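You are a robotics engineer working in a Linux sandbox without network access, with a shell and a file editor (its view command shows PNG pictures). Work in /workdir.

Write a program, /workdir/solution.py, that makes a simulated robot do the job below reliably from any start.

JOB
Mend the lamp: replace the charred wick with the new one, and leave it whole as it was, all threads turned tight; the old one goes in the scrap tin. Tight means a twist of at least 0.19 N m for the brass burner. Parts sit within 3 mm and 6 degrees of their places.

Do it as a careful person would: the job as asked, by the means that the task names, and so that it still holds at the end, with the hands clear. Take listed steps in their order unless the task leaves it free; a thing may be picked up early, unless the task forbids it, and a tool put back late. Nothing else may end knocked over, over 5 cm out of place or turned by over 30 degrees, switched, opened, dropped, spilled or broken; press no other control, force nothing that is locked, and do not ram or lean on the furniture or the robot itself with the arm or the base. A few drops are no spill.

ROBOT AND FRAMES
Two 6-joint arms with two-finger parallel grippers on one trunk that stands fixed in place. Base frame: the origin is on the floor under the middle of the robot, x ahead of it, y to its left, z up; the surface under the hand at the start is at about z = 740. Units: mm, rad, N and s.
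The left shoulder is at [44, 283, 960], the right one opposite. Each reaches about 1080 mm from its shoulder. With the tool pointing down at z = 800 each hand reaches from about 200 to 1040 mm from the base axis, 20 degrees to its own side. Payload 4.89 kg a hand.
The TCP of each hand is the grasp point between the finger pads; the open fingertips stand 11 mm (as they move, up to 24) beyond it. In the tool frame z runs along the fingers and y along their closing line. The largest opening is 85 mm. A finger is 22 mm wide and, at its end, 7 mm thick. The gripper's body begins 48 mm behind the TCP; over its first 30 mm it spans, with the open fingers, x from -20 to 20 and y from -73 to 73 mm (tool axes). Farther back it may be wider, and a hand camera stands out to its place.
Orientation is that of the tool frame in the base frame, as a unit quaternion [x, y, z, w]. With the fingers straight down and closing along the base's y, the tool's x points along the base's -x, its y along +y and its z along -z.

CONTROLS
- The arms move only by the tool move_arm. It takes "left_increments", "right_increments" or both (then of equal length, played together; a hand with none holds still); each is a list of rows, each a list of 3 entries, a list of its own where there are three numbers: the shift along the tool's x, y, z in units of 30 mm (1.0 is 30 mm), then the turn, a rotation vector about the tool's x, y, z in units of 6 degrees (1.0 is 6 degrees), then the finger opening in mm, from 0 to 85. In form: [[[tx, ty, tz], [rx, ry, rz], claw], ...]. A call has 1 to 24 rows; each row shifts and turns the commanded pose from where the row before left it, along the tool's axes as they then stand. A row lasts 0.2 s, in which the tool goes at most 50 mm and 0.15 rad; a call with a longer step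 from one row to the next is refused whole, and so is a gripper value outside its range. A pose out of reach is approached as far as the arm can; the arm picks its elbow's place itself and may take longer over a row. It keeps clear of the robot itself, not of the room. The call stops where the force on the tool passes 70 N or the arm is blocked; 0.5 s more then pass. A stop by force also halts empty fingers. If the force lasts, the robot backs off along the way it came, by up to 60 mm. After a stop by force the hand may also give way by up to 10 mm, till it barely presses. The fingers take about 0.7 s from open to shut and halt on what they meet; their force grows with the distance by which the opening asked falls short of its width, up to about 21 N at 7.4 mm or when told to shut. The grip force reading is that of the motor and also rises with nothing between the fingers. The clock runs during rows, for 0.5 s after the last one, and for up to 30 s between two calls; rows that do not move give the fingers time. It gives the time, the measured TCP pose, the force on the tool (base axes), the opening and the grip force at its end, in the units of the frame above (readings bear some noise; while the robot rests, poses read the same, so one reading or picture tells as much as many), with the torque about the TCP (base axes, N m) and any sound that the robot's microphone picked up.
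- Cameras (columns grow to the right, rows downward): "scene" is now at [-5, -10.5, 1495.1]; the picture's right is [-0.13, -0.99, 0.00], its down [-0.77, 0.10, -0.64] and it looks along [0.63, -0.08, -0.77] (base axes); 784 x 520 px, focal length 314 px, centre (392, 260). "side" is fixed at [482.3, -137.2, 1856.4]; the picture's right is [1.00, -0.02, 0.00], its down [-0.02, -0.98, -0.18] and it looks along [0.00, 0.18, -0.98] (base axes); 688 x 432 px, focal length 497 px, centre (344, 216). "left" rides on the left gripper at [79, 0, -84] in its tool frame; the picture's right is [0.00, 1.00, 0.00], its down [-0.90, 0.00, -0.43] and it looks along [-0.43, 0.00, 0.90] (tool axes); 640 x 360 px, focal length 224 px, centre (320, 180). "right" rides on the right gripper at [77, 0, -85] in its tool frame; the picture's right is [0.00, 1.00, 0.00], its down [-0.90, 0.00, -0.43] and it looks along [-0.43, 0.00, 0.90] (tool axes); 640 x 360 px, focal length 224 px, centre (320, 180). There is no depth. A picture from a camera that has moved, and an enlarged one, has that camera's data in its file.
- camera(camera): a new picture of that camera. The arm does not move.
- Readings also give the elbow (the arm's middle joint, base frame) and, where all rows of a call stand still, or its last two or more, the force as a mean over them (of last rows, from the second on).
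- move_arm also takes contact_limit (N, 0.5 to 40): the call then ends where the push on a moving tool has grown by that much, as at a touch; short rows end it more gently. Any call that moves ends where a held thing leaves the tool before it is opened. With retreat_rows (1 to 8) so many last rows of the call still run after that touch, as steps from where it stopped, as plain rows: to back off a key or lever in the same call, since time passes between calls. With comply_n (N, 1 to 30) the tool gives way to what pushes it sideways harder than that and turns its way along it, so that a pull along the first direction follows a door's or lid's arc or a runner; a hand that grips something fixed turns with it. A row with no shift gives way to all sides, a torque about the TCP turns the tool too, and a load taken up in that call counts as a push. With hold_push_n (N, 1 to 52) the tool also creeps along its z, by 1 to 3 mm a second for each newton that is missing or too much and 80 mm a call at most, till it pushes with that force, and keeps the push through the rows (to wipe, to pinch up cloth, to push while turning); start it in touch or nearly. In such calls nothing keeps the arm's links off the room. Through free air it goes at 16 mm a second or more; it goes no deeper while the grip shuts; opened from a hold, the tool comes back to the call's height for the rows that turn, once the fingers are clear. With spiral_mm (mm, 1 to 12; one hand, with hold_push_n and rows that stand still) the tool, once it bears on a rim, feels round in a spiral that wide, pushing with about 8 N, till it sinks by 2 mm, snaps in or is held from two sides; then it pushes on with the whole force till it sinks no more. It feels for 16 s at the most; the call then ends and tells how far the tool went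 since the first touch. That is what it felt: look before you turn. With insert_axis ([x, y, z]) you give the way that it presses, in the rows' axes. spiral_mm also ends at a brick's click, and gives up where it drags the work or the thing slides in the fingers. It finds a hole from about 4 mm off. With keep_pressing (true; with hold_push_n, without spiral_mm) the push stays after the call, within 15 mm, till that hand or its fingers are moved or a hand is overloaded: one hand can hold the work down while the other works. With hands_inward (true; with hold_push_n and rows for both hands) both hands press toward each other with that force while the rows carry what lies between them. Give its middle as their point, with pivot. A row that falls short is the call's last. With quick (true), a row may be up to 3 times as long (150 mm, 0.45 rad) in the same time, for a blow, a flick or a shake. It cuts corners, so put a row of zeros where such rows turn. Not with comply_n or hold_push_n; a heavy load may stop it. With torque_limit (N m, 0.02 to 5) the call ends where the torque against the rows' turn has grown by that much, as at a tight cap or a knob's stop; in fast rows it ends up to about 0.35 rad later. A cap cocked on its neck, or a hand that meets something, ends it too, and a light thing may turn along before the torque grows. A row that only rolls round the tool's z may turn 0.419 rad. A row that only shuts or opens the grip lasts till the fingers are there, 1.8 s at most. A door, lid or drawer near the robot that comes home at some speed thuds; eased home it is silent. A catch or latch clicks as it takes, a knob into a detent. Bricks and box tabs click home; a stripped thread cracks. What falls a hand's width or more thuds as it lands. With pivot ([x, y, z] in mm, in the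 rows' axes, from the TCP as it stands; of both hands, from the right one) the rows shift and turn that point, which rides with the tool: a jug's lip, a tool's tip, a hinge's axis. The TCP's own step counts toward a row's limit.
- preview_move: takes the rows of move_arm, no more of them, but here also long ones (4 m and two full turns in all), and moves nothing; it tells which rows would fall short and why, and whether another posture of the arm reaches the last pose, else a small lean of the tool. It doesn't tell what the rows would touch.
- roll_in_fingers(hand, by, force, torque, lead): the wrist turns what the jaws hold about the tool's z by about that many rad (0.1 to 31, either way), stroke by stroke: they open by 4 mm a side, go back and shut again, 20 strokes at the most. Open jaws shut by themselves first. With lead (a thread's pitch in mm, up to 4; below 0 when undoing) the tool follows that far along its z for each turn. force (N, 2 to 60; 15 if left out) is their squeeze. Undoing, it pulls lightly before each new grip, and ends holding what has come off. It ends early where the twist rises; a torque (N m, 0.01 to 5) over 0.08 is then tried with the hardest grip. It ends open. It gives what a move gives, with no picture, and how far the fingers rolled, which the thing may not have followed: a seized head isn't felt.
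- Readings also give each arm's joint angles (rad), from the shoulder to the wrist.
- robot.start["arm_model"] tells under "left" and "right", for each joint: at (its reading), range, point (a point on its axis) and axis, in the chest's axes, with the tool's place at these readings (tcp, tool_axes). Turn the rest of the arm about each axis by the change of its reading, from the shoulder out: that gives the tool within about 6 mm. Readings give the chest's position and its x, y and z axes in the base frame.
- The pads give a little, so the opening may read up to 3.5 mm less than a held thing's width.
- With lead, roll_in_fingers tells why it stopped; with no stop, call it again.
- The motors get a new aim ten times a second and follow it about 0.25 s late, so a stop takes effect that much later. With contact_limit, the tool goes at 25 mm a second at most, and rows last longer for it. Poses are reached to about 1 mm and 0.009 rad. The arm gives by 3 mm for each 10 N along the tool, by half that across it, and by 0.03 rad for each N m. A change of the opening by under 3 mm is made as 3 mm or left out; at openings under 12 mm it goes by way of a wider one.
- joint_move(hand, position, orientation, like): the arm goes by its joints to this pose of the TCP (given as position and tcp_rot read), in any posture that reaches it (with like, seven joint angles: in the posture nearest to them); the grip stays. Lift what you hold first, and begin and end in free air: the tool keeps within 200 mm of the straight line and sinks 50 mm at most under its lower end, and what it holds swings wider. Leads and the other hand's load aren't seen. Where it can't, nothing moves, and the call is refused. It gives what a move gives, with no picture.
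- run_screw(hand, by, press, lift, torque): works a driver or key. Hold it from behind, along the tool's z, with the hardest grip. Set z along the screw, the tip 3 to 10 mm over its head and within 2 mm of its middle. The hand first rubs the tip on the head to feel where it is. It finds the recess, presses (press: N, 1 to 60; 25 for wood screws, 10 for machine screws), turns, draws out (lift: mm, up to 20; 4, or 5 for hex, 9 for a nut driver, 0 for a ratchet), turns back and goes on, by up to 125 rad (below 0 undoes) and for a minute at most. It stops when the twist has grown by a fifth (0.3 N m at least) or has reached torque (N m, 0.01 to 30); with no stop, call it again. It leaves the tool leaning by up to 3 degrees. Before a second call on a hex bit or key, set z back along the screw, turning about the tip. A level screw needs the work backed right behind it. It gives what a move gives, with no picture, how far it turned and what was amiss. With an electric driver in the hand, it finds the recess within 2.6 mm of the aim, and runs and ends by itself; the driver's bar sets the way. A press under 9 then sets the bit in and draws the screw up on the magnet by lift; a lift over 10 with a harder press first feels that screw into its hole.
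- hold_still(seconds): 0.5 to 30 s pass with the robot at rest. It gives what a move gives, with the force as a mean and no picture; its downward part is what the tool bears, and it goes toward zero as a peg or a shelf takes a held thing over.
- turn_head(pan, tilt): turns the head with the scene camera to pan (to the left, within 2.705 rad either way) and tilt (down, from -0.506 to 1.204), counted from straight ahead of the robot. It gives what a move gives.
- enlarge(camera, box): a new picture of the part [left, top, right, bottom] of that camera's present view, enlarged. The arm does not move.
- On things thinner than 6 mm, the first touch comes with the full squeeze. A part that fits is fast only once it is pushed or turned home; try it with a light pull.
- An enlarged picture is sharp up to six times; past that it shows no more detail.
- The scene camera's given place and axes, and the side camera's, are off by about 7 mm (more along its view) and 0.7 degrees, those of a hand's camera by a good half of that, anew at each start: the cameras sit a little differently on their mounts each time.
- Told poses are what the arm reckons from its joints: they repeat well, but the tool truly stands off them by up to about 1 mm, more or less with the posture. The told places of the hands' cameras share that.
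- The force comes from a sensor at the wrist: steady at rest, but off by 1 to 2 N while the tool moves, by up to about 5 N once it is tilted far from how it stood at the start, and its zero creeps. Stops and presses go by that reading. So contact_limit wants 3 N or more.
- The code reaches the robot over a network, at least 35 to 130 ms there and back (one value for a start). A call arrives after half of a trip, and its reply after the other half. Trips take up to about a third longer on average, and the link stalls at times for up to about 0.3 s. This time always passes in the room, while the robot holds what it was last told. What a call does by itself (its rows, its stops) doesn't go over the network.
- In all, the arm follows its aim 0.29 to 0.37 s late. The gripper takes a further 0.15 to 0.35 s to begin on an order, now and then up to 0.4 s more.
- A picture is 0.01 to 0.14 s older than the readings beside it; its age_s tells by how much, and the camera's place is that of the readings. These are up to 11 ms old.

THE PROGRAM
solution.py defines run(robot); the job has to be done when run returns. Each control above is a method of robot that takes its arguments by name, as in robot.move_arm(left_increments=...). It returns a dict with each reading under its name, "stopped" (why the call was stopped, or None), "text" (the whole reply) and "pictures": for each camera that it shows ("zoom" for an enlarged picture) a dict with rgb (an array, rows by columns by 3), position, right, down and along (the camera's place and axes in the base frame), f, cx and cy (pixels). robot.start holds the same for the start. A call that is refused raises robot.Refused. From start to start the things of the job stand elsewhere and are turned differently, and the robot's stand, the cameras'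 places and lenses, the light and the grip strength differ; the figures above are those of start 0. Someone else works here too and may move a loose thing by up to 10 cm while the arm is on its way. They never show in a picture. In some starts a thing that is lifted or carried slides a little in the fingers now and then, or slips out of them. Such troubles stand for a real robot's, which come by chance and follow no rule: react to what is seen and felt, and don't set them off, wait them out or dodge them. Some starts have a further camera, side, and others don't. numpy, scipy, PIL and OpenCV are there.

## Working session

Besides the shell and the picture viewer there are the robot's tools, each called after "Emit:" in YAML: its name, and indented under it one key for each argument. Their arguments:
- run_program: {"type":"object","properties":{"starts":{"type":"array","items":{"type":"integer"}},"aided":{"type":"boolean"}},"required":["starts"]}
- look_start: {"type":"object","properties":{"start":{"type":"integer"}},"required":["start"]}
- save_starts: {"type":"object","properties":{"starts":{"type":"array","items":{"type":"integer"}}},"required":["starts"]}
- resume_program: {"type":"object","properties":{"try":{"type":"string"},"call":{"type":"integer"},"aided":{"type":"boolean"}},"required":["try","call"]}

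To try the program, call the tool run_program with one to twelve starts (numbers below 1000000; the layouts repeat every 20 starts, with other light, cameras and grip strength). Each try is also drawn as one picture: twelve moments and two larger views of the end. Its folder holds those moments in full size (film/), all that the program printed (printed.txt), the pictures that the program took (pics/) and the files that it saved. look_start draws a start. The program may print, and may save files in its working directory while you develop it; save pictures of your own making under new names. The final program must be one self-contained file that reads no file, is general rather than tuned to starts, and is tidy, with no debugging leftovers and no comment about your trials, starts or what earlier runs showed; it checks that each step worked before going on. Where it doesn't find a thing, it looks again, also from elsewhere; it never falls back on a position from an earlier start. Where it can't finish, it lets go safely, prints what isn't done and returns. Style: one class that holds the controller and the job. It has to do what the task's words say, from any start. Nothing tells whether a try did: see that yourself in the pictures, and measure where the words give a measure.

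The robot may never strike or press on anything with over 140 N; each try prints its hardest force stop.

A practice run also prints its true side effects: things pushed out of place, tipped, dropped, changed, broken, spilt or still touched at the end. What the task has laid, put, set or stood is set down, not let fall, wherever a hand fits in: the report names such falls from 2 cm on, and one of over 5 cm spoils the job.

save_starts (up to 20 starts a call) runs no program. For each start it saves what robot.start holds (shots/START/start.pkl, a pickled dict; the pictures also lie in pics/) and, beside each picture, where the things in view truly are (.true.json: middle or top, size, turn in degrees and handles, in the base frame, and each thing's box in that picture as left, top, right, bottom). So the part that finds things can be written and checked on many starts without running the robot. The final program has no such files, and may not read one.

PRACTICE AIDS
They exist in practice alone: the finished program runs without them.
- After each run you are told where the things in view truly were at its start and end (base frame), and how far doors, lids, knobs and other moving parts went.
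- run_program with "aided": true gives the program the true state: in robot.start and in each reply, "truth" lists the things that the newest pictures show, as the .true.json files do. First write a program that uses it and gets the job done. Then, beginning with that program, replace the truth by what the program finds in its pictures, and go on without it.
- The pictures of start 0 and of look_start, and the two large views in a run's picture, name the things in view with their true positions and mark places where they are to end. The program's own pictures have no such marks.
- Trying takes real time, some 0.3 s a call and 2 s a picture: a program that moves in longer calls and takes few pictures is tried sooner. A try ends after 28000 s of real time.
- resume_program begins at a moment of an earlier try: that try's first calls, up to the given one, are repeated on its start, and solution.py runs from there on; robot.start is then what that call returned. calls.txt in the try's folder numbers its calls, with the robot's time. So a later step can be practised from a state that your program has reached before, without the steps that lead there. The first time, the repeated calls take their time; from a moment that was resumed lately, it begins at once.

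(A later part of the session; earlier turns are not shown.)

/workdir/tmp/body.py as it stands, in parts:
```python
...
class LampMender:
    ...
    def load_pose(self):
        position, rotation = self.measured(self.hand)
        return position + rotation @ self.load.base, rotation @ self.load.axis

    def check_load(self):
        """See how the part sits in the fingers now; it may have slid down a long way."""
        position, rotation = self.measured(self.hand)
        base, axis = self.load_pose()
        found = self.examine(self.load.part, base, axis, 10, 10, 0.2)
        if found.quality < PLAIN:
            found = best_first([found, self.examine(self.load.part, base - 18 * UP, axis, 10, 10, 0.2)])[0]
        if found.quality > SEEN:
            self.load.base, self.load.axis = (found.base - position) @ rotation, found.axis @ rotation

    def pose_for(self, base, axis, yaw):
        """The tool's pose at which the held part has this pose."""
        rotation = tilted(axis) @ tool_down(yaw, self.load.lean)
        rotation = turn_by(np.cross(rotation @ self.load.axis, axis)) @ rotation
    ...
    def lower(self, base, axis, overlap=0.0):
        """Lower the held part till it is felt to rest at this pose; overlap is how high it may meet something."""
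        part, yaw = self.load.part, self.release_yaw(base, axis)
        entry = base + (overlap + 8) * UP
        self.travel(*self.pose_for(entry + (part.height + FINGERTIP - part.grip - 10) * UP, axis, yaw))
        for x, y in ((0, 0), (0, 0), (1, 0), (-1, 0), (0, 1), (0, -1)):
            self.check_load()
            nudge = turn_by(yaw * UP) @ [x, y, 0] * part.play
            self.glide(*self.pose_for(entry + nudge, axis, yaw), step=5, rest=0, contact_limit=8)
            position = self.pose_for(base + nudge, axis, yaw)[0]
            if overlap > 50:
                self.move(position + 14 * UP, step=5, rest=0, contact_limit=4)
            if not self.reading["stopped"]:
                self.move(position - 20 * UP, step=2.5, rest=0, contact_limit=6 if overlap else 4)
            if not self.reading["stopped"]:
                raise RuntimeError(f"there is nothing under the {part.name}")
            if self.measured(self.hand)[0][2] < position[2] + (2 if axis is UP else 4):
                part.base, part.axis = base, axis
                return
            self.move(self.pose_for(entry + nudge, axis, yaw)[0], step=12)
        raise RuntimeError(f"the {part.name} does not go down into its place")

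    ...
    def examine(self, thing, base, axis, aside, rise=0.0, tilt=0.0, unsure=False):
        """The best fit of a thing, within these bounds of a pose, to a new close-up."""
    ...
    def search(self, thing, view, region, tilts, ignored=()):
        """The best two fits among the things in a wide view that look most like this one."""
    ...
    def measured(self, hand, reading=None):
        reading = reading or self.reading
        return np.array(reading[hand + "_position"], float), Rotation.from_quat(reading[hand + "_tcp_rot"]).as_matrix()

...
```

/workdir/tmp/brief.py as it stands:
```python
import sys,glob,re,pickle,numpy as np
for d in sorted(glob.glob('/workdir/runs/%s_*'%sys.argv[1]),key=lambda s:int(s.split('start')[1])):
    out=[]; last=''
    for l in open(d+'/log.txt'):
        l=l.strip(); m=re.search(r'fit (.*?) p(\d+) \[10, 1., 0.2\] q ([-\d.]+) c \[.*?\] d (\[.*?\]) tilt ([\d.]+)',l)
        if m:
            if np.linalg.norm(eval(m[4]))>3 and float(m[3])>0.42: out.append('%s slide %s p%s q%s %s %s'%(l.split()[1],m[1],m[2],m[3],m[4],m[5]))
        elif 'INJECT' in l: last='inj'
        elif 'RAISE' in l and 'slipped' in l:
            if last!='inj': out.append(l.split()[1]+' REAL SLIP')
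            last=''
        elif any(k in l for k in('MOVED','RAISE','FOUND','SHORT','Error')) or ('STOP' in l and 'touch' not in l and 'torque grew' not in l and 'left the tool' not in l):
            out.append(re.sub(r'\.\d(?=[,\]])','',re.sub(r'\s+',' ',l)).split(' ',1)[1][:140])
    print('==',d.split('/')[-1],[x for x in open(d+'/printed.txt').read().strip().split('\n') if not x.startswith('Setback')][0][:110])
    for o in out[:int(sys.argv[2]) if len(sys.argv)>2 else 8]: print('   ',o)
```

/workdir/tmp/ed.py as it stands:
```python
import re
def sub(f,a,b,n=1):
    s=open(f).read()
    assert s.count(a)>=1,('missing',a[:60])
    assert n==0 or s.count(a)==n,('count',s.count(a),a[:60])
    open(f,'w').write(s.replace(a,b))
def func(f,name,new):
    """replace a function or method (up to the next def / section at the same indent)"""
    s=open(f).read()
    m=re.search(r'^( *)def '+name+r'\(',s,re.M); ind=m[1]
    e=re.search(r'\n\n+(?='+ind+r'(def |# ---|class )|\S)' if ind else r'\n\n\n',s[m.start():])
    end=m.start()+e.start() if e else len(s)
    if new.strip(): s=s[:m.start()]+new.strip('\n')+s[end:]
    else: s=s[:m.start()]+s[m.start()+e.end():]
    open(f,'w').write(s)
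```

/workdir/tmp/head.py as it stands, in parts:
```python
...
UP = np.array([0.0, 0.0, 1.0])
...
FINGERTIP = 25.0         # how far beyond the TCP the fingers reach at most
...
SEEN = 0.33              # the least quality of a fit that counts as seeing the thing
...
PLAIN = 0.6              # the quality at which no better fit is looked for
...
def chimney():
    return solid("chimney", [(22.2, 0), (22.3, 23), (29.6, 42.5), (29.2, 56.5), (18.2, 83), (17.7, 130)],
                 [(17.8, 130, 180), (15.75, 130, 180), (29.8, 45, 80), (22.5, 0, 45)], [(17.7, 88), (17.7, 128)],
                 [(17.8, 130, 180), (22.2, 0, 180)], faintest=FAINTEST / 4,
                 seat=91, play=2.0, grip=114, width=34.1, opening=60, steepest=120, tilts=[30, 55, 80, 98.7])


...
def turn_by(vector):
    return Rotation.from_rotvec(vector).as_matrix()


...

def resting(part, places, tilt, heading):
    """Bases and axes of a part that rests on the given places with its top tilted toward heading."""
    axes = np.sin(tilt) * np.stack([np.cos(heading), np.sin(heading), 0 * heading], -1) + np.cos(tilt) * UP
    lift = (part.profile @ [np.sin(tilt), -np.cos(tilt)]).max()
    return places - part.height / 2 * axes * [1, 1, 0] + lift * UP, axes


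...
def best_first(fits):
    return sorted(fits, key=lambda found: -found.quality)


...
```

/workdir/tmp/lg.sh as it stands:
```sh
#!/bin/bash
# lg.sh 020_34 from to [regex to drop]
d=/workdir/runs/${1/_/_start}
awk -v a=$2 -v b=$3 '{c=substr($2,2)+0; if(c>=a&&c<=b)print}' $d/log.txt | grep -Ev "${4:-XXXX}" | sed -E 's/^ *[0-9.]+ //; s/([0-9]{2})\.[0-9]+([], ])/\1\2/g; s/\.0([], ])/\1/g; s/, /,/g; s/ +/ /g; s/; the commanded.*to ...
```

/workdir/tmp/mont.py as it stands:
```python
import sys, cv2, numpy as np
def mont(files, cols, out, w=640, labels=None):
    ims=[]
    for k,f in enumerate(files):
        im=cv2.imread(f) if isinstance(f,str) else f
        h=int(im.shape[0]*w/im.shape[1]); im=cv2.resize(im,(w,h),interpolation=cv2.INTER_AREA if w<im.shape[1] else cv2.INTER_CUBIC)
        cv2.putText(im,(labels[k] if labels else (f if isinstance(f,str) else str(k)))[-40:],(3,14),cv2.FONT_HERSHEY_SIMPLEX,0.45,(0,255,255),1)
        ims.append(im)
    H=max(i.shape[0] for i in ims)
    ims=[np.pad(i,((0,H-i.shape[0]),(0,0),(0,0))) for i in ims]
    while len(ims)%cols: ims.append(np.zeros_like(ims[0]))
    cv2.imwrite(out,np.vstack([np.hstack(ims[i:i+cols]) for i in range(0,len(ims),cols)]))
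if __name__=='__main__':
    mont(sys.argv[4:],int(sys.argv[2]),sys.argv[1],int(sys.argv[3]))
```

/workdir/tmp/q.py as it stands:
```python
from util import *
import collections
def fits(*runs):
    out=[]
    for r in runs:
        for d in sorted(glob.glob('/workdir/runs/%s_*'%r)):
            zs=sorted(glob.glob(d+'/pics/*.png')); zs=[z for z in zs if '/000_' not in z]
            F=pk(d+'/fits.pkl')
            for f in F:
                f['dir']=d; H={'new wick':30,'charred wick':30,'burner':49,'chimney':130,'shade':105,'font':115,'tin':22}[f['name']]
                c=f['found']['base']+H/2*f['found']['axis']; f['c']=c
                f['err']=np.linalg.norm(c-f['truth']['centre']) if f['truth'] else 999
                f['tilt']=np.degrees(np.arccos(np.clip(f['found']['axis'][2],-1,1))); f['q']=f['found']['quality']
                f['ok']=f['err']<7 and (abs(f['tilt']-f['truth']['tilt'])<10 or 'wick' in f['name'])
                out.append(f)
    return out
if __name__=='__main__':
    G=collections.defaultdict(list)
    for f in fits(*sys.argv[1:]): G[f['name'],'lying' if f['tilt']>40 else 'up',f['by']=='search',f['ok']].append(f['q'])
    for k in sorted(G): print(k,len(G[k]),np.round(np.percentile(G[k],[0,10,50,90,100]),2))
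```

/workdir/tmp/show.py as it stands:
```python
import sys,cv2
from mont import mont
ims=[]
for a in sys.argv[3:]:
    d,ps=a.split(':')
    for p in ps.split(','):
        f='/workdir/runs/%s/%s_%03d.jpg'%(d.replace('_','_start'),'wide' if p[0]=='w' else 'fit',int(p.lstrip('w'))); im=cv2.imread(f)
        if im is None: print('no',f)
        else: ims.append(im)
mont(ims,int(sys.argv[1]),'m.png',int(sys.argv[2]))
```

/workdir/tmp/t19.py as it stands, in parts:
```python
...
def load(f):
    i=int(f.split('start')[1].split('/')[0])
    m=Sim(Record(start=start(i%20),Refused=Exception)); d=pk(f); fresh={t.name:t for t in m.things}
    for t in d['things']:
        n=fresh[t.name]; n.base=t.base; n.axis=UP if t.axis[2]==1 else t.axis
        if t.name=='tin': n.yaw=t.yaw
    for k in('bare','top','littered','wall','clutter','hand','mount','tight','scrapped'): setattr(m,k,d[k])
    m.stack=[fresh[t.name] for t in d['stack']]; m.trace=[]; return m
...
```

Emit:
run_program:
  starts: [124,125,126,127,128,129,130,131,132,133,134,135]

```text
start 124: the program ran to its end; ended at 389 s after 216 calls; force stops 0; side effects: none; picture: runs/032_start124/film.png
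truly, at the start (base frame, mm): oil lamp font middle [804.0, 82.0, 797.0], turned -45.0 degrees; wick middle [601.0, -14.0, 755.0], turned -121.0 degrees; glass chimney middle [804.0, 82.0, 896.0], turned -45.0 degrees; milk glass shade middle [804.0, 82.0, 890.0], turned -45.0 degrees; brass burner middle [804.0, 82.0, 842.0], turned -45.0 degrees; scrap tin top [729.0, -89.0, 744.0], turned 13.0 degrees; scrap tin middle [729.0, -89.0, 751.0], turned 13.0 degrees
truly, at the end (base frame, mm): oil lamp font middle [804.0, 83.0, 797.0], turned -45.0 degrees; wick middle [804.0, 83.0, 842.0], turned -112.0 degrees; glass chimney middle [804.0, 84.0, 896.0], turned -45.0 degrees; milk glass shade middle [804.0, 84.0, 891.0], turned -45.0 degrees; brass burner middle [804.0, 83.0, 843.0], turned 49.0 degrees; charred wick middle [727.0, -87.0, 759.0], turned -44.0 degrees; scrap tin top [729.0, -89.0, 744.0], turned 13.0 degrees; lamp leaflet middle [1024.0, 209.0, 873.0], turned -90.0 degrees; scrap tin middle [729.0, -89.0, 751.0], turned 13.0 degrees
The lamp is mended.
real 636 s, cpu 24 s, robot 389 s, pics 64, calls 216

start 125: the program ran to its end; ended at 493 s after 269 calls; force stops 0; side effects: none; picture: runs/032_start125/film.png
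truly, at the start (base frame, mm): oil lamp font middle [655.0, 243.0, 797.0], turned -135.0 degrees; wick middle [739.0, 355.0, 755.0], turned -106.0 degrees; glass chimney middle [655.0, 243.0, 896.0], turned -135.0 degrees; milk glass shade middle [655.0, 243.0, 890.0], turned -135.0 degrees; brass burner middle [655.0, 243.0, 842.0], turned -135.0 degrees; scrap tin top [703.0, -97.0, 744.0], turned -108.0 degrees; scrap tin middle [703.0, -97.0, 751.0], turned -108.0 degrees
truly, at the end (base frame, mm): oil lamp font middle [655.0, 244.0, 797.0], turned -135.0 degrees; wick middle [655.0, 243.0, 842.0], turned -108.0 degrees; glass chimney middle [654.0, 243.0, 896.0], turned -135.0 degrees; milk glass shade middle [654.0, 245.0, 891.0], turned -135.0 degrees; brass burner middle [655.0, 244.0, 843.0], turned -42.0 degrees; charred wick middle [701.0, -97.0, 759.0], turned -135.0 degrees; scrap tin top [703.0, -97.0, 744.0], turned -108.0 degrees; lamp leaflet middle [958.0, 311.0, 873.0], turned -90.0 degrees; brass stem middle [595.0, -430.0, 762.0], turned -90.0 degrees; ruby bead middle [595.0, -497.0, 754.0], turned -90.0 degrees
Setback: the chimney does not go down into its place.
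The lamp is mended.
real 849 s, cpu 31 s, robot 493 s, pics 82, calls 269

start 126: the program ran to its end; ended at 391 s after 217 calls; force stops 0; side effects: none; picture: runs/032_start126/film.png
truly, at the start (base frame, mm): oil lamp font middle [576.0, 54.0, 797.0], turned -112.0 degrees; wick middle [685.0, 230.0, 755.0], turned -82.0 degrees; glass chimney middle [576.0, 54.0, 896.0], turned -112.0 degrees; milk glass shade middle [576.0, 54.0, 890.0], turned -112.0 degrees; brass burner middle [576.0, 54.0, 842.0], turned -112.0 degrees; scrap tin top [550.0, -133.0, 744.0], turned -39.0 degrees; tree leaflet middle [876.0, -269.0, 873.0], turned 90.0 degrees; scrap tin middle [550.0, -133.0, 751.0], turned -39.0 degrees; scrolled arm middle [633.0, -607.0, 781.0], turned 0.0 degrees
truly, at the end (base frame, mm): oil lamp font middle [576.0, 54.0, 797.0], turned -112.0 degrees; wick middle [576.0, 54.0, 842.0], turned -81.0 degrees; glass chimney middle [576.0, 55.0, 896.0], turned -113.0 degrees; milk glass shade middle [576.0, 53.0, 891.0], turned -97.0 degrees; brass burner middle [576.0, 54.0, 843.0], turned -18.0 degrees; charred wick middle [549.0, -133.0, 759.0], turned -98.0 degrees; scrap tin top [550.0, -133.0, 744.0], turned -39.0 degrees; scrap tin middle [550.0, -133.0, 751.0], turned -39.0 degrees; lamp leaflet middle [874.0, 159.0, 873.0], turned -90.0 degrees; brass stem middle [495.0, -580.0, 762.0], turned -90.0 degrees; ruby bead middle [495.0, -647.0, 754.0], turned -90.0 degrees
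The lamp is mended.
real 619 s, cpu 25 s, robot 391 s, pics 66, calls 217

start 127: the program ran to its end; ended at 383 s after 218 calls; force stops 0; side effects: none; picture: runs/032_start127/film.png
truly, at the start (base frame, mm): oil lamp font middle [828.0, 86.0, 797.0], turned -40.0 degrees; wick middle [656.0, -28.0, 755.0], turned 109.0 degrees; glass chimney middle [828.0, 86.0, 896.0], turned -40.0 degrees; milk glass shade middle [828.0, 86.0, 890.0], turned -40.0 degrees; brass burner middle [828.0, 86.0, 842.0], turned -40.0 degrees; scrap tin top [877.0, -103.0, 744.0], turned -138.0 degrees
truly, at the end (base frame, mm): oil lamp font middle [828.0, 86.0, 797.0], turned -40.0 degrees; wick middle [828.0, 86.0, 842.0], turned 110.0 degrees; glass chimney middle [828.0, 86.0, 896.0], turned -40.0 degrees; milk glass shade middle [827.0, 86.0, 891.0], turned -26.0 degrees; brass burner middle [828.0, 86.0, 843.0], turned 128.0 degrees; charred wick middle [874.0, -100.0, 759.0], turned -39.0 degrees; scrap tin top [877.0, -103.0, 744.0], turned -138.0 degrees; lamp leaflet middle [930.0, 306.0, 873.0], turned -45.0 degrees; scrap tin middle [877.0, -103.0, 751.0], turned -138.0 degrees
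The lamp is mended.
real 625 s, cpu 24 s, robot 383 s, pics 66, calls 218

start 128: the program ran to its end; ended at 384 s after 223 calls; force stops 0; side effects: none; picture: runs/032_start128/film.png
truly, at the start (base frame, mm): oil lamp font middle [617.0, 83.0, 797.0], turned -78.0 degrees; wick middle [671.0, 252.0, 755.0], turned -3.0 degrees; glass chimney middle [617.0, 83.0, 896.0], turned -78.0 degrees; milk glass shade middle [617.0, 83.0, 890.0], turned -78.0 degrees; brass burner middle [617.0, 83.0, 842.0], turned -78.0 degrees; scrap tin top [632.0, -183.0, 744.0], turned -61.0 degrees; lamp leaflet middle [924.0, 309.0, 873.0], turned -90.0 degrees; scrap tin middle [632.0, -183.0, 751.0], turned -61.0 degrees
truly, at the end (base frame, mm): oil lamp font middle [616.0, 83.0, 797.0], turned -77.0 degrees; wick middle [617.0, 83.0, 842.0], turned -4.0 degrees; glass chimney middle [616.0, 84.0, 896.0], turned -78.0 degrees; milk glass shade middle [617.0, 84.0, 891.0], turned -78.0 degrees; brass burner middle [616.0, 83.0, 843.0], turned 18.0 degrees; charred wick middle [632.0, -182.0, 759.0], turned -76.0 degrees; scrap tin top [632.0, -183.0, 744.0], turned -61.0 degrees; brass stem middle [545.0, -430.0, 762.0], turned -90.0 degrees; ruby bead middle [545.0, -497.0, 754.0], turned -90.0 degrees; scrap tin middle [632.0, -183.0, 751.0], turned -61.0 degrees; brass hub middle [545.0, -585.0, 754.0], turned -90.0 degrees
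The lamp is mended.
real 629 s, cpu 27 s, robot 384 s, pics 68, calls 223

start 129: the program ran to its end; ended at 417 s after 251 calls; force stops 0; side effects: none; picture: runs/032_start129/film.png
truly, at the start (base frame, mm): oil lamp font middle [764.0, 244.0, 797.0], turned -69.0 degrees; wick middle [628.0, 380.0, 755.0], turned 3.0 degrees; glass chimney middle [764.0, 244.0, 896.0], turned -69.0 degrees; milk glass shade middle [764.0, 244.0, 890.0], turned -69.0 degrees; brass burner middle [764.0, 244.0, 842.0], turned -69.0 degrees; scrap tin top [686.0, -160.0, 744.0], turned -57.0 degrees; scrap tin middle [686.0, -160.0, 751.0], turned -57.0 degrees
truly, at the end (base frame, mm): oil lamp font middle [762.0, 245.0, 797.0], turned -67.0 degrees; wick middle [763.0, 244.0, 842.0], turned 3.0 degrees; glass chimney middle [763.0, 245.0, 896.0], turned -67.0 degrees; milk glass shade middle [764.0, 245.0, 890.0], turned -69.0 degrees; brass burner middle [762.0, 245.0, 842.0], turned 15.0 degrees; charred wick middle [683.0, -160.0, 759.0], turned -67.0 degrees; scrap tin top [686.0, -160.0, 744.0], turned -57.0 degrees; lamp leaflet middle [1027.0, 366.0, 873.0], turned -90.0 degrees
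Setback: the hand met something on its way.
The lamp is mended.
real 680 s, cpu 30 s, robot 417 s, pics 79, calls 251

start 130: the program ran to its end; ended at 387 s after 220 calls; force stops 0; side effects: none; picture: runs/032_start130/film.png
truly, at the start (base frame, mm): oil lamp font middle [715.0, 189.0, 797.0], turned -70.0 degrees; wick middle [689.0, 61.0, 755.0], turned -179.0 degrees; glass chimney middle [715.0, 189.0, 896.0], turned -70.0 degrees; milk glass shade middle [715.0, 189.0, 890.0], turned -70.0 degrees; brass burner middle [715.0, 189.0, 842.0], turned -70.0 degrees; scrap tin top [753.0, -177.0, 744.0], turned -81.0 degrees; scrap tin middle [753.0, -177.0, 751.0], turned -81.0 degrees
truly, at the end (base frame, mm): oil lamp font middle [714.0, 189.0, 797.0], turned -69.0 degrees; wick middle [715.0, 189.0, 842.0], turned 163.0 degrees; glass chimney middle [715.0, 189.0, 896.0], turned -68.0 degrees; milk glass shade middle [713.0, 190.0, 891.0], turned -70.0 degrees; brass burner middle [714.0, 189.0, 843.0], turned 19.0 degrees; charred wick middle [753.0, -176.0, 759.0], turned -70.0 degrees; scrap tin top [753.0, -177.0, 744.0], turned -81.0 degrees; lamp leaflet middle [974.0, 259.0, 873.0], turned -90.0 degrees; brass stem middle [595.0, -480.0, 762.0], turned -90.0 degrees; ruby bead middle [595.0, -547.0, 754.0], turned -90.0 degrees
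The lamp is mended.
real 634 s, cpu 24 s, robot 387 s, pics 65, calls 220

start 131: the program ran to its end; ended at 398 s after 219 calls; force stops 0; side effects: none; picture: runs/032_start131/film.png
truly, at the start (base frame, mm): oil lamp font middle [644.0, 59.0, 797.0], turned -127.0 degrees; wick middle [651.0, 282.0, 755.0], turned -124.0 degrees; glass chimney middle [644.0, 59.0, 896.0], turned -127.0 degrees; milk glass shade middle [644.0, 59.0, 890.0], turned -127.0 degrees; brass burner middle [644.0, 59.0, 842.0], turned -127.0 degrees; scrap tin top [626.0, -322.0, 744.0], turned -102.0 degrees; scrap tin middle [626.0, -322.0, 751.0], turned -102.0 degrees; brass stem middle [595.0, -530.0, 762.0], turned -90.0 degrees; tree leaflet middle [976.0, -219.0, 873.0], turned 90.0 degrees; scrolled arm middle [733.0, -557.0, 781.0], turned 0.0 degrees; scrolled arm middle [733.0, -599.0, 781.0], turned 0.0 degrees
truly, at the end (base frame, mm): oil lamp font middle [644.0, 59.0, 797.0], turned -125.0 degrees; wick middle [644.0, 59.0, 842.0], turned -124.0 degrees; glass chimney middle [645.0, 59.0, 896.0], turned -127.0 degrees; milk glass shade middle [643.0, 59.0, 891.0], turned -127.0 degrees; brass burner middle [644.0, 59.0, 843.0], turned -43.0 degrees; charred wick middle [626.0, -322.0, 759.0], turned -127.0 degrees; scrap tin top [626.0, -322.0, 744.0], turned -102.0 degrees; lamp leaflet middle [964.0, 212.0, 873.0], turned -90.0 degrees; brass stem middle [595.0, -530.0, 762.0], turned -90.0 degrees
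The lamp is mended.
real 676 s, cpu 24 s, robot 398 s, pics 65, calls 219

start 132: the program ran to its end; ended at 380 s after 217 calls; force stops 0; side effects: none; picture: runs/032_start132/film.png
truly, at the start (base frame, mm): oil lamp font middle [752.0, 157.0, 797.0], turned -105.0 degrees; wick middle [670.0, 278.0, 755.0], turned 105.0 degrees; glass chimney middle [752.0, 157.0, 896.0], turned -105.0 degrees; milk glass shade middle [752.0, 157.0, 890.0], turned -105.0 degrees; brass burner middle [752.0, 157.0, 842.0], turned -105.0 degrees; scrap tin top [752.0, -188.0, 744.0], turned -66.0 degrees; scrap tin middle [752.0, -188.0, 751.0], turned -66.0 degrees
truly, at the end (base frame, mm): oil lamp font middle [752.0, 157.0, 797.0], turned -104.0 degrees; wick middle [752.0, 157.0, 842.0], turned 106.0 degrees; glass chimney middle [753.0, 157.0, 896.0], turned -107.0 degrees; milk glass shade middle [754.0, 156.0, 891.0], turned -105.0 degrees; brass burner middle [752.0, 157.0, 843.0], turned -11.0 degrees; charred wick middle [753.0, -187.0, 759.0], turned -104.0 degrees; scrap tin top [752.0, -188.0, 744.0], turned -66.0 degrees; lamp leaflet middle [1024.0, 309.0, 873.0], turned -90.0 degrees
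The lamp is mended.
real 648 s, cpu 26 s, robot 380 s, pics 65, calls 217

start 133: the program ran to its end; ended at 435 s after 251 calls; force stops 0; side effects: none; picture: runs/032_start133/film.png
truly, at the start (base frame, mm): oil lamp font middle [718.0, 61.0, 797.0], turned -77.0 degrees; wick middle [779.0, -126.0, 755.0], turned -150.0 degrees; glass chimney middle [718.0, 61.0, 896.0], turned -77.0 degrees; milk glass shade middle [718.0, 61.0, 890.0], turned -77.0 degrees; brass burner middle [718.0, 61.0, 842.0], turned -77.0 degrees; scrap tin top [816.0, -299.0, 744.0], turned -77.0 degrees; scrap tin middle [816.0, -299.0, 751.0], turned -77.0 degrees; brass stem middle [645.0, -530.0, 762.0], turned -90.0 degrees
truly, at the end (base frame, mm): oil lamp font middle [719.0, 61.0, 797.0], turned -77.0 degrees; wick middle [719.0, 60.0, 842.0], turned -151.0 degrees; glass chimney middle [718.0, 60.0, 896.0], turned -76.0 degrees; milk glass shade middle [718.0, 60.0, 891.0], turned -71.0 degrees; brass burner middle [719.0, 61.0, 843.0], turned 47.0 degrees; charred wick middle [816.0, -299.0, 759.0], turned -62.0 degrees; scrap tin top [816.0, -299.0, 744.0], turned -77.0 degrees; lamp leaflet middle [1024.0, 209.0, 873.0], turned -90.0 degrees
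Setback: the shade slipped out of the fingers.
The lamp is mended.
real 749 s, cpu 36 s, robot 435 s, pics 80, calls 251

start 134: the program ran to its end; ended at 414 s after 227 calls; force stops 0; side effects: none; picture: runs/032_start134/film.png
truly, at the start (base frame, mm): oil lamp font middle [625.0, 197.0, 797.0], turned -90.0 degrees; wick middle [718.0, 273.0, 755.0], turned 143.0 degrees; glass chimney middle [625.0, 197.0, 896.0], turned -90.0 degrees; milk glass shade middle [625.0, 197.0, 890.0], turned -90.0 degrees; brass burner middle [625.0, 197.0, 842.0], turned -90.0 degrees; scrap tin top [728.0, -105.0, 744.0], turned -118.0 degrees
truly, at the end (base frame, mm): oil lamp font middle [624.0, 197.0, 797.0], turned -90.0 degrees; wick middle [624.0, 197.0, 842.0], turned 143.0 degrees; glass chimney middle [624.0, 198.0, 896.0], turned -90.0 degrees; milk glass shade middle [626.0, 197.0, 891.0], turned -96.0 degrees; brass burner middle [624.0, 197.0, 843.0], turned 34.0 degrees; charred wick middle [727.0, -104.0, 759.0], turned -91.0 degrees; scrap tin top [728.0, -105.0, 744.0], turned -118.0 degrees; brass stem middle [595.0, -430.0, 762.0], turned -90.0 degrees; ruby bead middle [595.0, -497.0, 754.0], turned -90.0 degrees; lamp leaflet middle [974.0, 309.0, 873.0], turned -90.0 degrees
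The lamp is mended.
real 704 s, cpu 26 s, robot 414 s, pics 67, calls 227

start 135: the program ran to its end; ended at 393 s after 219 calls; force stops 0; side effects: none; picture: runs/032_start135/film.png
truly, at the start (base frame, mm): oil lamp font middle [761.0, 141.0, 797.0], turned -74.0 degrees; wick middle [642.0, 265.0, 755.0], turned -102.0 degrees; glass chimney middle [761.0, 141.0, 896.0], turned -74.0 degrees; milk glass shade middle [761.0, 141.0, 890.0], turned -74.0 degrees; brass burner middle [761.0, 141.0, 842.0], turned -74.0 degrees; scrap tin top [679.0, -197.0, 744.0], turned -116.0 degrees; scrap tin middle [679.0, -197.0, 751.0], turned -116.0 degrees; brass stem middle [595.0, -380.0, 762.0], turned -90.0 degrees
truly, at the end (base frame, mm): oil lamp font middle [762.0, 142.0, 797.0], turned -74.0 degrees; wick middle [763.0, 142.0, 842.0], turned -105.0 degrees; glass chimney middle [762.0, 142.0, 896.0], turned -74.0 degrees; milk glass shade middle [762.0, 143.0, 891.0], turned -75.0 degrees; brass burner middle [762.0, 142.0, 843.0], turned 17.0 degrees; charred wick middle [677.0, -195.0, 759.0], turned -72.0 degrees; scrap tin top [679.0, -197.0, 744.0], turned -116.0 degrees; lamp leaflet middle [974.0, 359.0, 873.0], turned -90.0 degrees; tree leaflet middle [976.0, -69.0, 873.0], turned 90.0 degrees; brass stem middle [595.0, -380.0, 762.0], turned -90.0 degrees; ruby bead middle [595.0, -447.0, 754.0], turned -90.0 degrees; brass hub middle [595.0, -535.0, 754.0], turned -90.0 degrees
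The lamp is mended.
real 646 s, cpu 26 s, robot 393 s, pics 67, calls 219
```

```bash
cd /workdir/tmp && python brief.py 032 6 | cut -c1-150 | grep -v "mended"; n=$(grep "RAISE" ../runs/032_start125/log.txt | head -1 | awk '{print substr($2,2)}'); ./lg.sh 032_125 $((n-36)) $n "> check_load|grip|plan"; echo; n=$(grep "RAISE" ../runs/032_start129/log.txt | head -1 | awk '{print substr($2,2)}'); ./lg.sh 032_129 $((n-12)) $((n+1)) "> check_load|plan"
```

```text
    c35 slide shade check_load p17 q0.6 [-1.4, 0.0, -5.1] 0.84
    c214 RAISE the chimney does not go down into its place
    c131 slide new wick check_load p43 q0.43 [0.9, -0.3, 16.1] 0.95
    c110 slide charred wick check_load p36 q0.62 [2.4, -0.8, -3.2] 3.24
    c110 slide charred wick check_load p36 q0.48 [2.1, 0.3, -2.9] 2.79
    c151 slide burner check_load p51 q0.63 [-0.4, -0.2, -5.6] 0.13
    c192 slide chimney check_load p57 q0.56 [-6.4, 0.8, -9.9] 2.76
    c193 slide chimney check_load p58 q0.51 [-5.2, 0.3, 2.8] 3.93
    c194 RAISE the hand met something on its way
    c205 slide chimney check_load p63 q0.74 [4.0, -0.3, -9.2] 1.68
    c88 slide burner check_load p28 q0.63 [-0.6, 0.4, -4.4] 0.54
    c131 slide new wick check_load p43 q0.46 [0.4, 0.4, 16.4] 0.88
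    c143 slide new wick check_load p49 q0.43 [1.2, 0.0, 15.0] 1.63
    c216 REAL SLIP
    c223 FOUND shade [809, 199, 792] axis [0, 0, 1] truth None None stack 3
    c198 slide chimney check_load p57 q0.77 [-3.7, -0.1, -0.1] 2.18
    c88 slide burner check_load p28 q0.59 [-0.3, 0.0, -4.1] 0.08
c179 fit burner let_go p52 [6,6,0.12] q 0.77 c [654,244,842] d [0.13,0.17,0.15] tilt 0.25
c179 > bring chimney put_on_lamp
c179 > pick chimney left 0 0.0
c181 fit chimney sight p53 [15] q 0.61 c [784,118,805] d [-0.65,-0.17,0] tilt 0.0
c183 fit chimney sight p54 [8] q 0.6 c [784,118,805] d [0.01,-0.15,0] tilt 0.0
c185 fit chimney sight p55 [8] q 0.63 c [784,120,805] d [0.4,2,0] tilt 0.0
c188 fit burner sight p56 [15] q 0.81 c [654,243,842] d [0.1,-0.15,0] tilt 0.0
c188 > lower [654,243,831] [0,0,1] 36.0
c191 fit chimney check_load p57 [10,10,0.2] q 0.69 c [653,243,971] d [-0.7,-1.6,0] tilt 0.6
c193 STOP row 19 (left hand): touch [655,244,948] F [1.4,-0.2,-0.2] Tz -0.01 w 36.8
c195 fit chimney check_load p58 [10,10,0.2] q 0.72 c [654,244,940] d [-1,-0.2,0.3] tilt 0.8
c197 STOP row 19 (left hand): touch [655,244,949] F [0.6,0.3,1] Tz -0.02 w 36.8
c199 fit chimney check_load p59 [10,10,0.2] q 0.7 c [654,243,939] d [-1.3,0,-0.3] tilt 0.74
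c201 STOP row 9 (left hand): touch [656,243,972] F [0.7,0.3,-0.7] Tz -0.02 w 36.8
c203 fit chimney check_load p60 [10,10,0.2] q 0.67 c [656,244,940] d [-0.56,0.3,-0.19] tilt 0.76
c205 STOP row 9 (left hand): touch [652,243,973] F [0.6,0,0.9] Tz -0.03 w 36.8
c207 fit chimney check_load p61 [10,10,0.2] q 0.67 c [652,243,940] d [0.61,-0.17,0.36] tilt 0.46
c209 STOP row 19 (left hand): touch [654,245,949] F [0.2,-0.8,1.6] Tz -0.01 w 36.8
c211 fit chimney check_load p62 [10,10,0.2] q 0.68 c [654,246,939] d [-0.01,-0.23,0.45] tilt 0.1
c213 STOP row 9 (left hand): touch [654,241,973] F [-0.2,0.3,1.1] Tz -0.03 w 36.8
c214 RAISE the chimney does not go down into its place
c214 > recover chimney

c182 fit chimney sight p53 [15] q 0.79 c [616,167,805] d [-0.41,0.22,0] tilt 0.0
c184 fit chimney sight p54 [8] q 0.78 c [616,167,805] d [0.26,-0.19,0] tilt 0.0
c185 < grip 0 = 34.4
c186 fit chimney sight p55 [8] q 0.78 c [616,165,805] d [0.2,-1.1,0] tilt 0.0
c189 fit burner sight p56 [15] q 0.86 c [762,244,842] d [0.37,-0.19,0] tilt 0.0
c189 > lower [762,244,831] [0,0,1] 36.0
c192 fit chimney check_load p57 [10,10,0.2] q 0.56 c [758,245,960] d [-6.4,0.8,-9.9] tilt 2.76
c193 fit chimney check_load p58 [10,10,0.2] q 0.51 c [761,244,955] d [-5.2,0.3,2.8] tilt 3.93
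c194 STOP row 5 (left hand): touch [762,241,1003] F [-0.1,0.2,0.9] Tz 0 w 33.2
c194 RAISE the hand met something on its way
c194 > recover chimney
```

```bash
cd /workdir/tmp && ./lg.sh 032_125 214 250 "> check_load|plan|sight|let_go" | head -24; ./lg.sh 032_129 203 215 "> check_load|plan"; python show.py 4 420 032_129:57,58,63 032_125:57,58,59,61,62
```

```text
c214 RAISE the chimney does not go down into its place
c214 > recover chimney
c221 > lower [592,80,740] [0,0,1]
c224 fit chimney check_load p66 [10,10,0.2] q 0.65 c [594,80,842] d [0.01,0.23,-0.56] tilt 0.32
c226 STOP row 6 (left hand): touch [592,79,853] F [0.2,0.1,0.5] Tz -0.01 w 36.8
c226 at [592,79,853] F [0.2,0.1,0.5]
c227 < grip 60 = 60.1
c229 > bring chimney put_on_lamp
c229 > pick chimney left 0 0.0
c234 < grip 0 = 36.8
c238 > lower [654,243,831] [0,0,1] 36.0
c240 fit chimney check_load p72 [10,10,0.2] q 0.67 c [654,244,971] d [0.27,-0.33,0.3] tilt 0.18
c242 STOP row 20 (left hand): touch [654,243,945] F [0.7,0.3,1.6] Tz -0.01 w 36.8
c242 at [654,243,945] F [0.7,0.3,1.6]
c243 < grip 60 = 60.1
c245 > bring shade put_on_lamp
c245 > pick shade left 0 0.0
c204 fit chimney check_load p62 [10,10,0.2] q 0.37 c [720,416,840] d [-8.5,1.8,-3.3] tilt 7.85
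c205 fit chimney check_load p63 [10,10,0.2] q 0.74 c [722,414,817] d [4,-0.3,-9.2] tilt 1.68
c207 STOP row 6 (left hand): touch [721,416,889] F [0.1,-0.4,1.1] Tz 0.02 w 32.8
c207 at [721,416,889] F [0.1,-0.4,1.1]
c207 > let_go
c208 < grip 60 = 60.4
c210 fit chimney let_go p64 [6,6,0.12] q 0.68 c [720,416,804] d [0.95,0.05,-0.45] tilt 0.49
c210 > bring chimney put_on_lamp
c210 > pick chimney left 0 0.0
c212 fit chimney sight p65 [15] q 0.76 c [720,416,805] d [-0.82,0.24,0] tilt 0.0
c214 fit chimney sight p66 [8] q 0.8 c [719,416,805] d [-0.33,-0.28,0] tilt 0.0
c215 < grip 0 = 34.0
```

View /workdir/tmp/m.png

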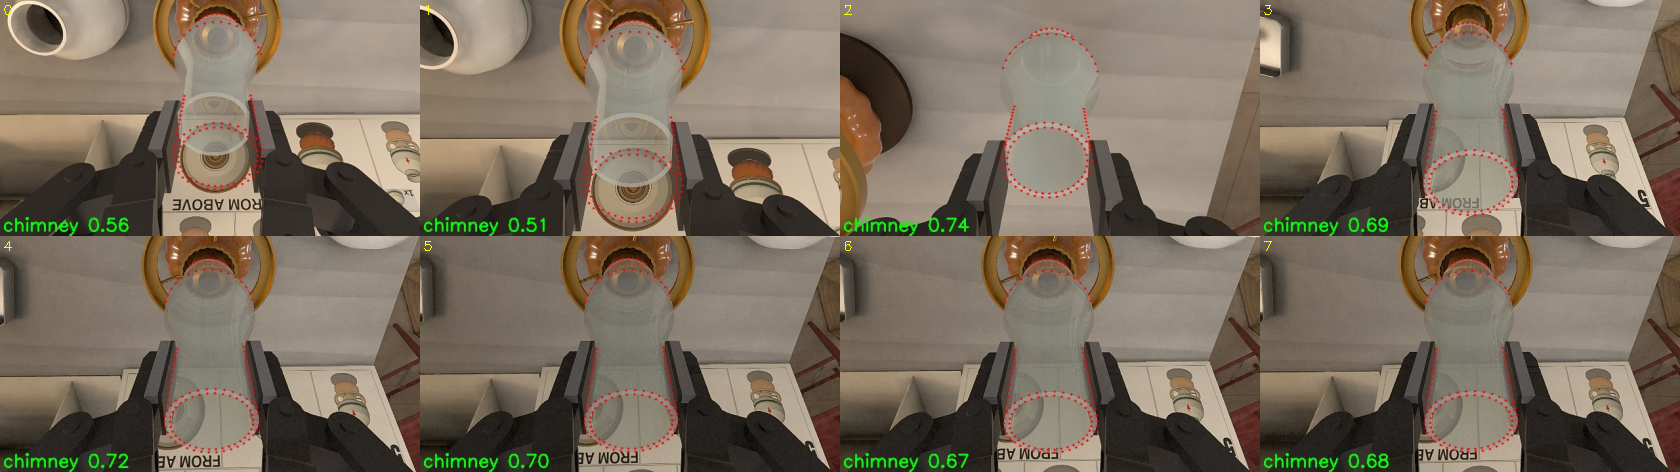

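```bash
cd /workdir/tmp && cat > t25.py <<'EOF'
import glob,re,collections
n=collections.Counter()
for f in sorted(glob.glob('/workdir/runs/0[123]*/log.txt')):
    if int(f.split('/')[3][:3])<17: continue
    L=open(f).read().split('\n'); part=None; cur=None
    for k,l in enumerate(L):
        if '> pick' in l: part=' '.join(l.split('> pick ')[1].split()[:-3])
        if '> lower' in l:
            z=float(re.search(r'lower \[.*?, .*?, (.*?)\]',l)[1]); cur=[] if z>800 else None
        elif cur is not None and 'STOP' in l and 'touch' in l:
            cur.append([float(x) for x in re.search(r'\[(.*?)\] F',l)[1].split(',')])
        elif cur is not None and (re.search(r'c\d+ +at \[',l) or 'RAISE' in l):
            n[part,len(cur)]+=1
            if len(cur)>1: print(f.split('/')[3],part,cur,'RAISE' in l)
            cur=None
print(sorted(n.items()))
EOF
python t25.py | cut -c1-230
```

```text
017_start1 burner [[754.5, 270.1, 884.3], [753.2, 269.3, 859.1]] False
017_start1 chimney [[755.7, 272.2, 950.3], [756.1, 272.6, 950.0], [758.0, 271.7, 974.3], [754.5, 272.3, 945.3]] False
019_start26 burner [[578.0, 54.8, 881.8], [577.7, 53.3, 859.9]] False
021_start109 new wick [[762.6, 244.4, 891.5], [762.2, 244.8, 866.0]] False
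022_start36 burner [[764.3, -78.5, 885.8], [764.0, -77.1, 864.1]] False
025_start37 new wick [[791.1, 241.1, 894.4], [791.5, 240.7, 894.7], [792.1, 241.1, 894.8], [790.8, 240.8, 894.5], [790.7, 241.9, 894.7], [791.8, 239.8, 894.5]] True
025_start37 new wick [[790.4, 241.0, 894.2], [791.0, 240.7, 894.4], [791.9, 240.7, 894.3], [789.4, 240.4, 894.3], [790.3, 241.8, 894.3], [791.2, 239.8, 894.0]] True
025_start46 chimney [[575.3, 54.5, 950.4], [575.1, 54.0, 945.5]] False
027_start112 shade [[753.4, 156.6, 945.7], [752.9, 156.5, 945.8]] False
027_start117 chimney [[796.6, 239.3, 949.6], [797.8, 239.5, 949.4], [798.8, 238.9, 945.3]] False
027_start118 chimney [[576.3, 107.1, 949.5], [575.5, 106.4, 944.6]] False
027_start121 chimney [[755.5, 269.0, 950.1], [755.2, 269.7, 945.8]] False
027_start122 shade [[689.6, 84.7, 956.7], [687.9, 83.6, 954.4]] False
027_start123 chimney [[661.2, 201.0, 949.7], [660.1, 200.1, 944.8]] False
028_start20 chimney [[541.7, -67.9, 950.4], [540.9, -66.7, 945.4]] False
028_start24 chimney [[804.8, 82.0, 950.4], [804.3, 82.1, 950.0], [805.6, 82.0, 974.4], [803.0, 81.7, 945.3]] False
031_start33 chimney [[719.3, 60.9, 949.6], [718.4, 60.7, 944.6]] False
031_start35 chimney [[760.7, 140.3, 949.7], [760.8, 140.2, 949.4], [762.2, 141.1, 949.5], [758.3, 140.1, 944.6]] False
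032_start125 chimney [[655.0, 244.8, 948.6], [655.2, 244.0, 949.1], [656.9, 243.7, 972.3], [652.0, 243.2, 973.1], [654.1, 245.6, 949.1], [654.0, 241.6, 973.5]] True
032_start128 burner [[617.1, 84.2, 885.7], [617.3, 83.1, 860.1]] False
032_start130 chimney [[714.3, 189.8, 950.4], [714.4, 190.0, 945.5]] False
032_start134 chimney [[624.7, 197.8, 949.5], [625.8, 197.7, 949.6], [627.2, 197.8, 949.4], [622.9, 197.2, 944.7]] False
[(('burner', 0), 5), (('burner', 1), 68), (('burner', 2), 4), (('chimney', 0), 5), (('chimney', 1), 58), (('chimney', 2), 7), (('chimney', 3), 1), (('chimney', 4), 4), (('chimney', 6), 1), (('new wick', 0), 11), (('new wick', 1), 
```

```bash
cd /workdir/tmp && cat > t26.py <<'EOF'
import glob,pickle,numpy as np,collections
D=collections.defaultdict(list)
for f in sorted(glob.glob('/workdir/runs/0[23]*/fits.pkl')):
    if int(f.split('/')[3][:3])<21: continue
    F=pickle.load(open(f,'rb'))
    for a,b in zip(F,F[1:]):
        x=-b['axes'][:,1]; x[2]=0
        y=b['axes'][:,0]; x=np.cross(y,[0,0,1]); x*=-1
        Rm=np.array([x,-y*-1,[0,0,1]])
        if b['by']=='check_load' and a['by']!='check_load' and b['found']['quality']>0.42 and abs(b['axis'][2])>0.999 and abs(y[2])<0.05:
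            d=Rm@(b['found']['base']-b['base']); t=Rm@(b['found']['axis']-b['axis'])
            if abs(d[2])<2: D[b['name'],'load',b['base'][2]>820].append(np.r_[d,np.degrees(t[:2])])
    for b in F:
        if b['truth'] and b['found']['quality']>0.45 and b['by'] in('sight','check_load','let_go') and b['name']!='tin':
            y=b['axes'][:,0]; x=-np.cross(y,[0,0,1]); Rm=np.array([x,y,[0,0,1]])
            h={'chimney':130,'shade':105,'burner':49,'font':115}.get(b['name'],30)
            e=Rm@(b['found']['base']+b['found']['axis']*h/2-b['truth']['centre'])
            if np.abs(e).max()<4: D[b['name'],'err',b['by'],b['held']].append(e)
for k in sorted(D,key=str):
    v=np.array(D[k]); print(k,len(v),np.median(v,0).round(2),(1.48*np.median(np.abs(v-np.median(v,0)),0)).round(2))
print(x,y)
EOF
python t26.py | grep -v "wick"
```

```text
('burner', 'err', 'check_load', True) 59 [-0.06 -0.02 -0.1 ] [0.54 0.86 0.38]
('burner', 'err', 'let_go', False) 57 [-0.01 -0.17 -0.06] [0.42 0.63 0.78]
('burner', 'err', 'sight', False) 244 [ 0.12 -0.07  0.5 ] [0.55 0.65 0.  ]
('burner', 'err', 'sight', True) 54 [-0.07 -0.17 -0.5 ] [0.58 0.87 0.  ]
('burner', 'load', np.False_) 55 [-0.    0.   -0.81 -0.03  0.  ] [0.5  0.36 0.53 0.14 0.15]
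('burner', 'load', np.True_) 58 [-0.11  0.01 -0.05 -0.07  0.01] [0.22 0.25 0.26 0.12 0.12]
('chimney', 'err', 'check_load', True) 71 [-0.11 -0.09  0.04] [0.5 0.6 0.5]
('chimney', 'err', 'let_go', False) 58 [-0.03 -0.   -0.01] [0.78 0.84 0.44]
('chimney', 'err', 'sight', False) 270 [ 0.14 -0.08  0.  ] [0.68 0.83 0.  ]
('chimney', 'err', 'sight', True) 2 [0.12 0.78 0.  ] [0.47 0.5  0.  ]
('chimney', 'load', np.False_) 72 [-0.67  0.01 -0.08  0.24 -0.01] [0.49 0.63 0.4  0.14 0.22]
('chimney', 'load', np.True_) 59 [ 0.29  0.21  0.16  0.05 -0.09] [0.46 1.05 0.32 0.1  0.48]
('font', 'err', 'sight', False) 28 [-0.07  0.23  0.5 ] [0.68 0.98 0.  ]
('font', 'err', 'sight', True) 70 [ 0.   -0.14  0.5 ] [0.7  0.76 0.  ]
('shade', 'err', 'check_load', True) 59 [0.12 0.01 0.16] [0.41 0.79 0.47]
('shade', 'err', 'let_go', False) 62 [ 0.2  -0.01  0.38] [0.69 0.74 0.6 ]
('shade', 'err', 'sight', False) 242 [ 0.22 -0.05  0.5 ] [0.53 0.7  0.  ]
('shade', 'err', 'sight', True) 1 [0.03 2.18 0.5 ] [0. 0. 0.]
('shade', 'load', np.False_) 64 [ 0.07  0.02  0.12 -0.05 -0.  ] [0.37 0.25 0.32 0.14 0.13]
('shade', 'load', np.True_) 54 [ 0.13 -0.06  0.06 -0.04  0.  ] [0.43 0.31 0.35 0.14 0.13]
[-0.99999297  0.00315068 -0.        ] [0.00315068 0.99999297 0.00203397]
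```

```bash
cd /workdir/tmp && python - <<'EOF'
from ed import *
func('body.py','check_load','''    def check_load(self):
        """See how the part sits in the fingers now; it may have slid down as far as their tips."""
        part, (position, rotation) = self.load.part, self.measured(self.hand)
        base, axis = self.load_pose()
        fits = []
        for slide in np.arange(0, slack(part), 15):
            fits.append(self.examine(part, base - slide * UP, axis, 10, 10, 0.2))
            if fits[-1].quality > PLAIN:
                break
        found = best_first(fits)[0]
        if found.quality > SEEN:
            self.load.base, self.load.axis = (found.base - position) @ rotation, found.axis @ rotation
''')
sub('body.py','''entry + (part.height + FINGERTIP - part.grip - 10) * UP''','''entry + (slack(part) - 5) * UP''')
sub('body.py','''        for x, y in ((0, 0), (0, 0), (1, 0), (-1, 0), (0, 1), (0, -1)):
            self.check_load()
            nudge = turn_by(yaw * UP) @ [x, y, 0] * part.play
''','''        around = [turn_by((yaw + angle) * UP) @ [part.play, 0, 0] for angle in np.radians([180, 0, 120, 300, 240, 60])]
        for nudge in [np.zeros(3)] * 2 + around:
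            self.check_load()
''')
sub('head.py','''def resting(part''','''def slack(part):
    """How far a held part can slide before it leaves the fingers."""
    return part.height - part.grip + FINGERTIP


def resting(part''')
sub('head.py','seat=91, play=2.0','seat=91, play=1.5')
EOF
cat > t27.py <<'EOF'
from t13 import *
EOF
sed -n 1,30p t13.py
```

```text
from q import *
from head import *
import collections,os
def getview(f):
    z=[z for z in sorted(glob.glob(f['dir']+'/pics/*.png')) if '/000_' not in z][f['pic']-1]
    v=make_view(loadpic(z),np.zeros(6)); v.position,v.axes=f['position'],f['axes']; v.file=z; assert length(v.told[0]-v.position)<15; return v
if __name__=='__main__':
    G=collections.defaultdict(list)
    for f in fits('017','018','019'):
        if 'wick' not in f['name'] or f['held'] or f['by'] in('let_go',): continue
        if f['q']<0.3: continue
        v=getview(f)
        if v is None: continue
        b,a=f['found']['base'],f['found']['axis']
        toward=unit(v.position-b); side=unit(np.cross(toward,a)); out=np.cross(a,side)
        def col(l0,l1,r=12.5):
            P=np.array([b+r*(np.cos(t)*out+np.sin(t)*side)+l*a for l in np.linspace(l0,l1,5) for t in (-.6,-.3,0,.3,.6)])
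            return np.median(sample(v.image,project(v,P)),0)
        c=[col(2,8),col(12,18),col(22,28)]
        if warmth(c[2])>warmth(c[0]): c=c[::-1]
        L=[np.log(x.mean()) for x in c]; bg=np.log(np.median(v.image))
        ang=np.degrees(np.arccos(abs(toward@a)))
        G[f['name'] if f['ok'] else 'junk',0 if ang<13 else 13 if ang<25 else 25 if ang<45 else 45].append([warmth(c[0])-warmth(c[2]),2*L[2]-L[1]-bg])
    for k in sorted(G): print(k,len(G[k]),*[np.round(np.percentile(x,[0,50,100]),2) for x in np.array(G[k]).T])
```

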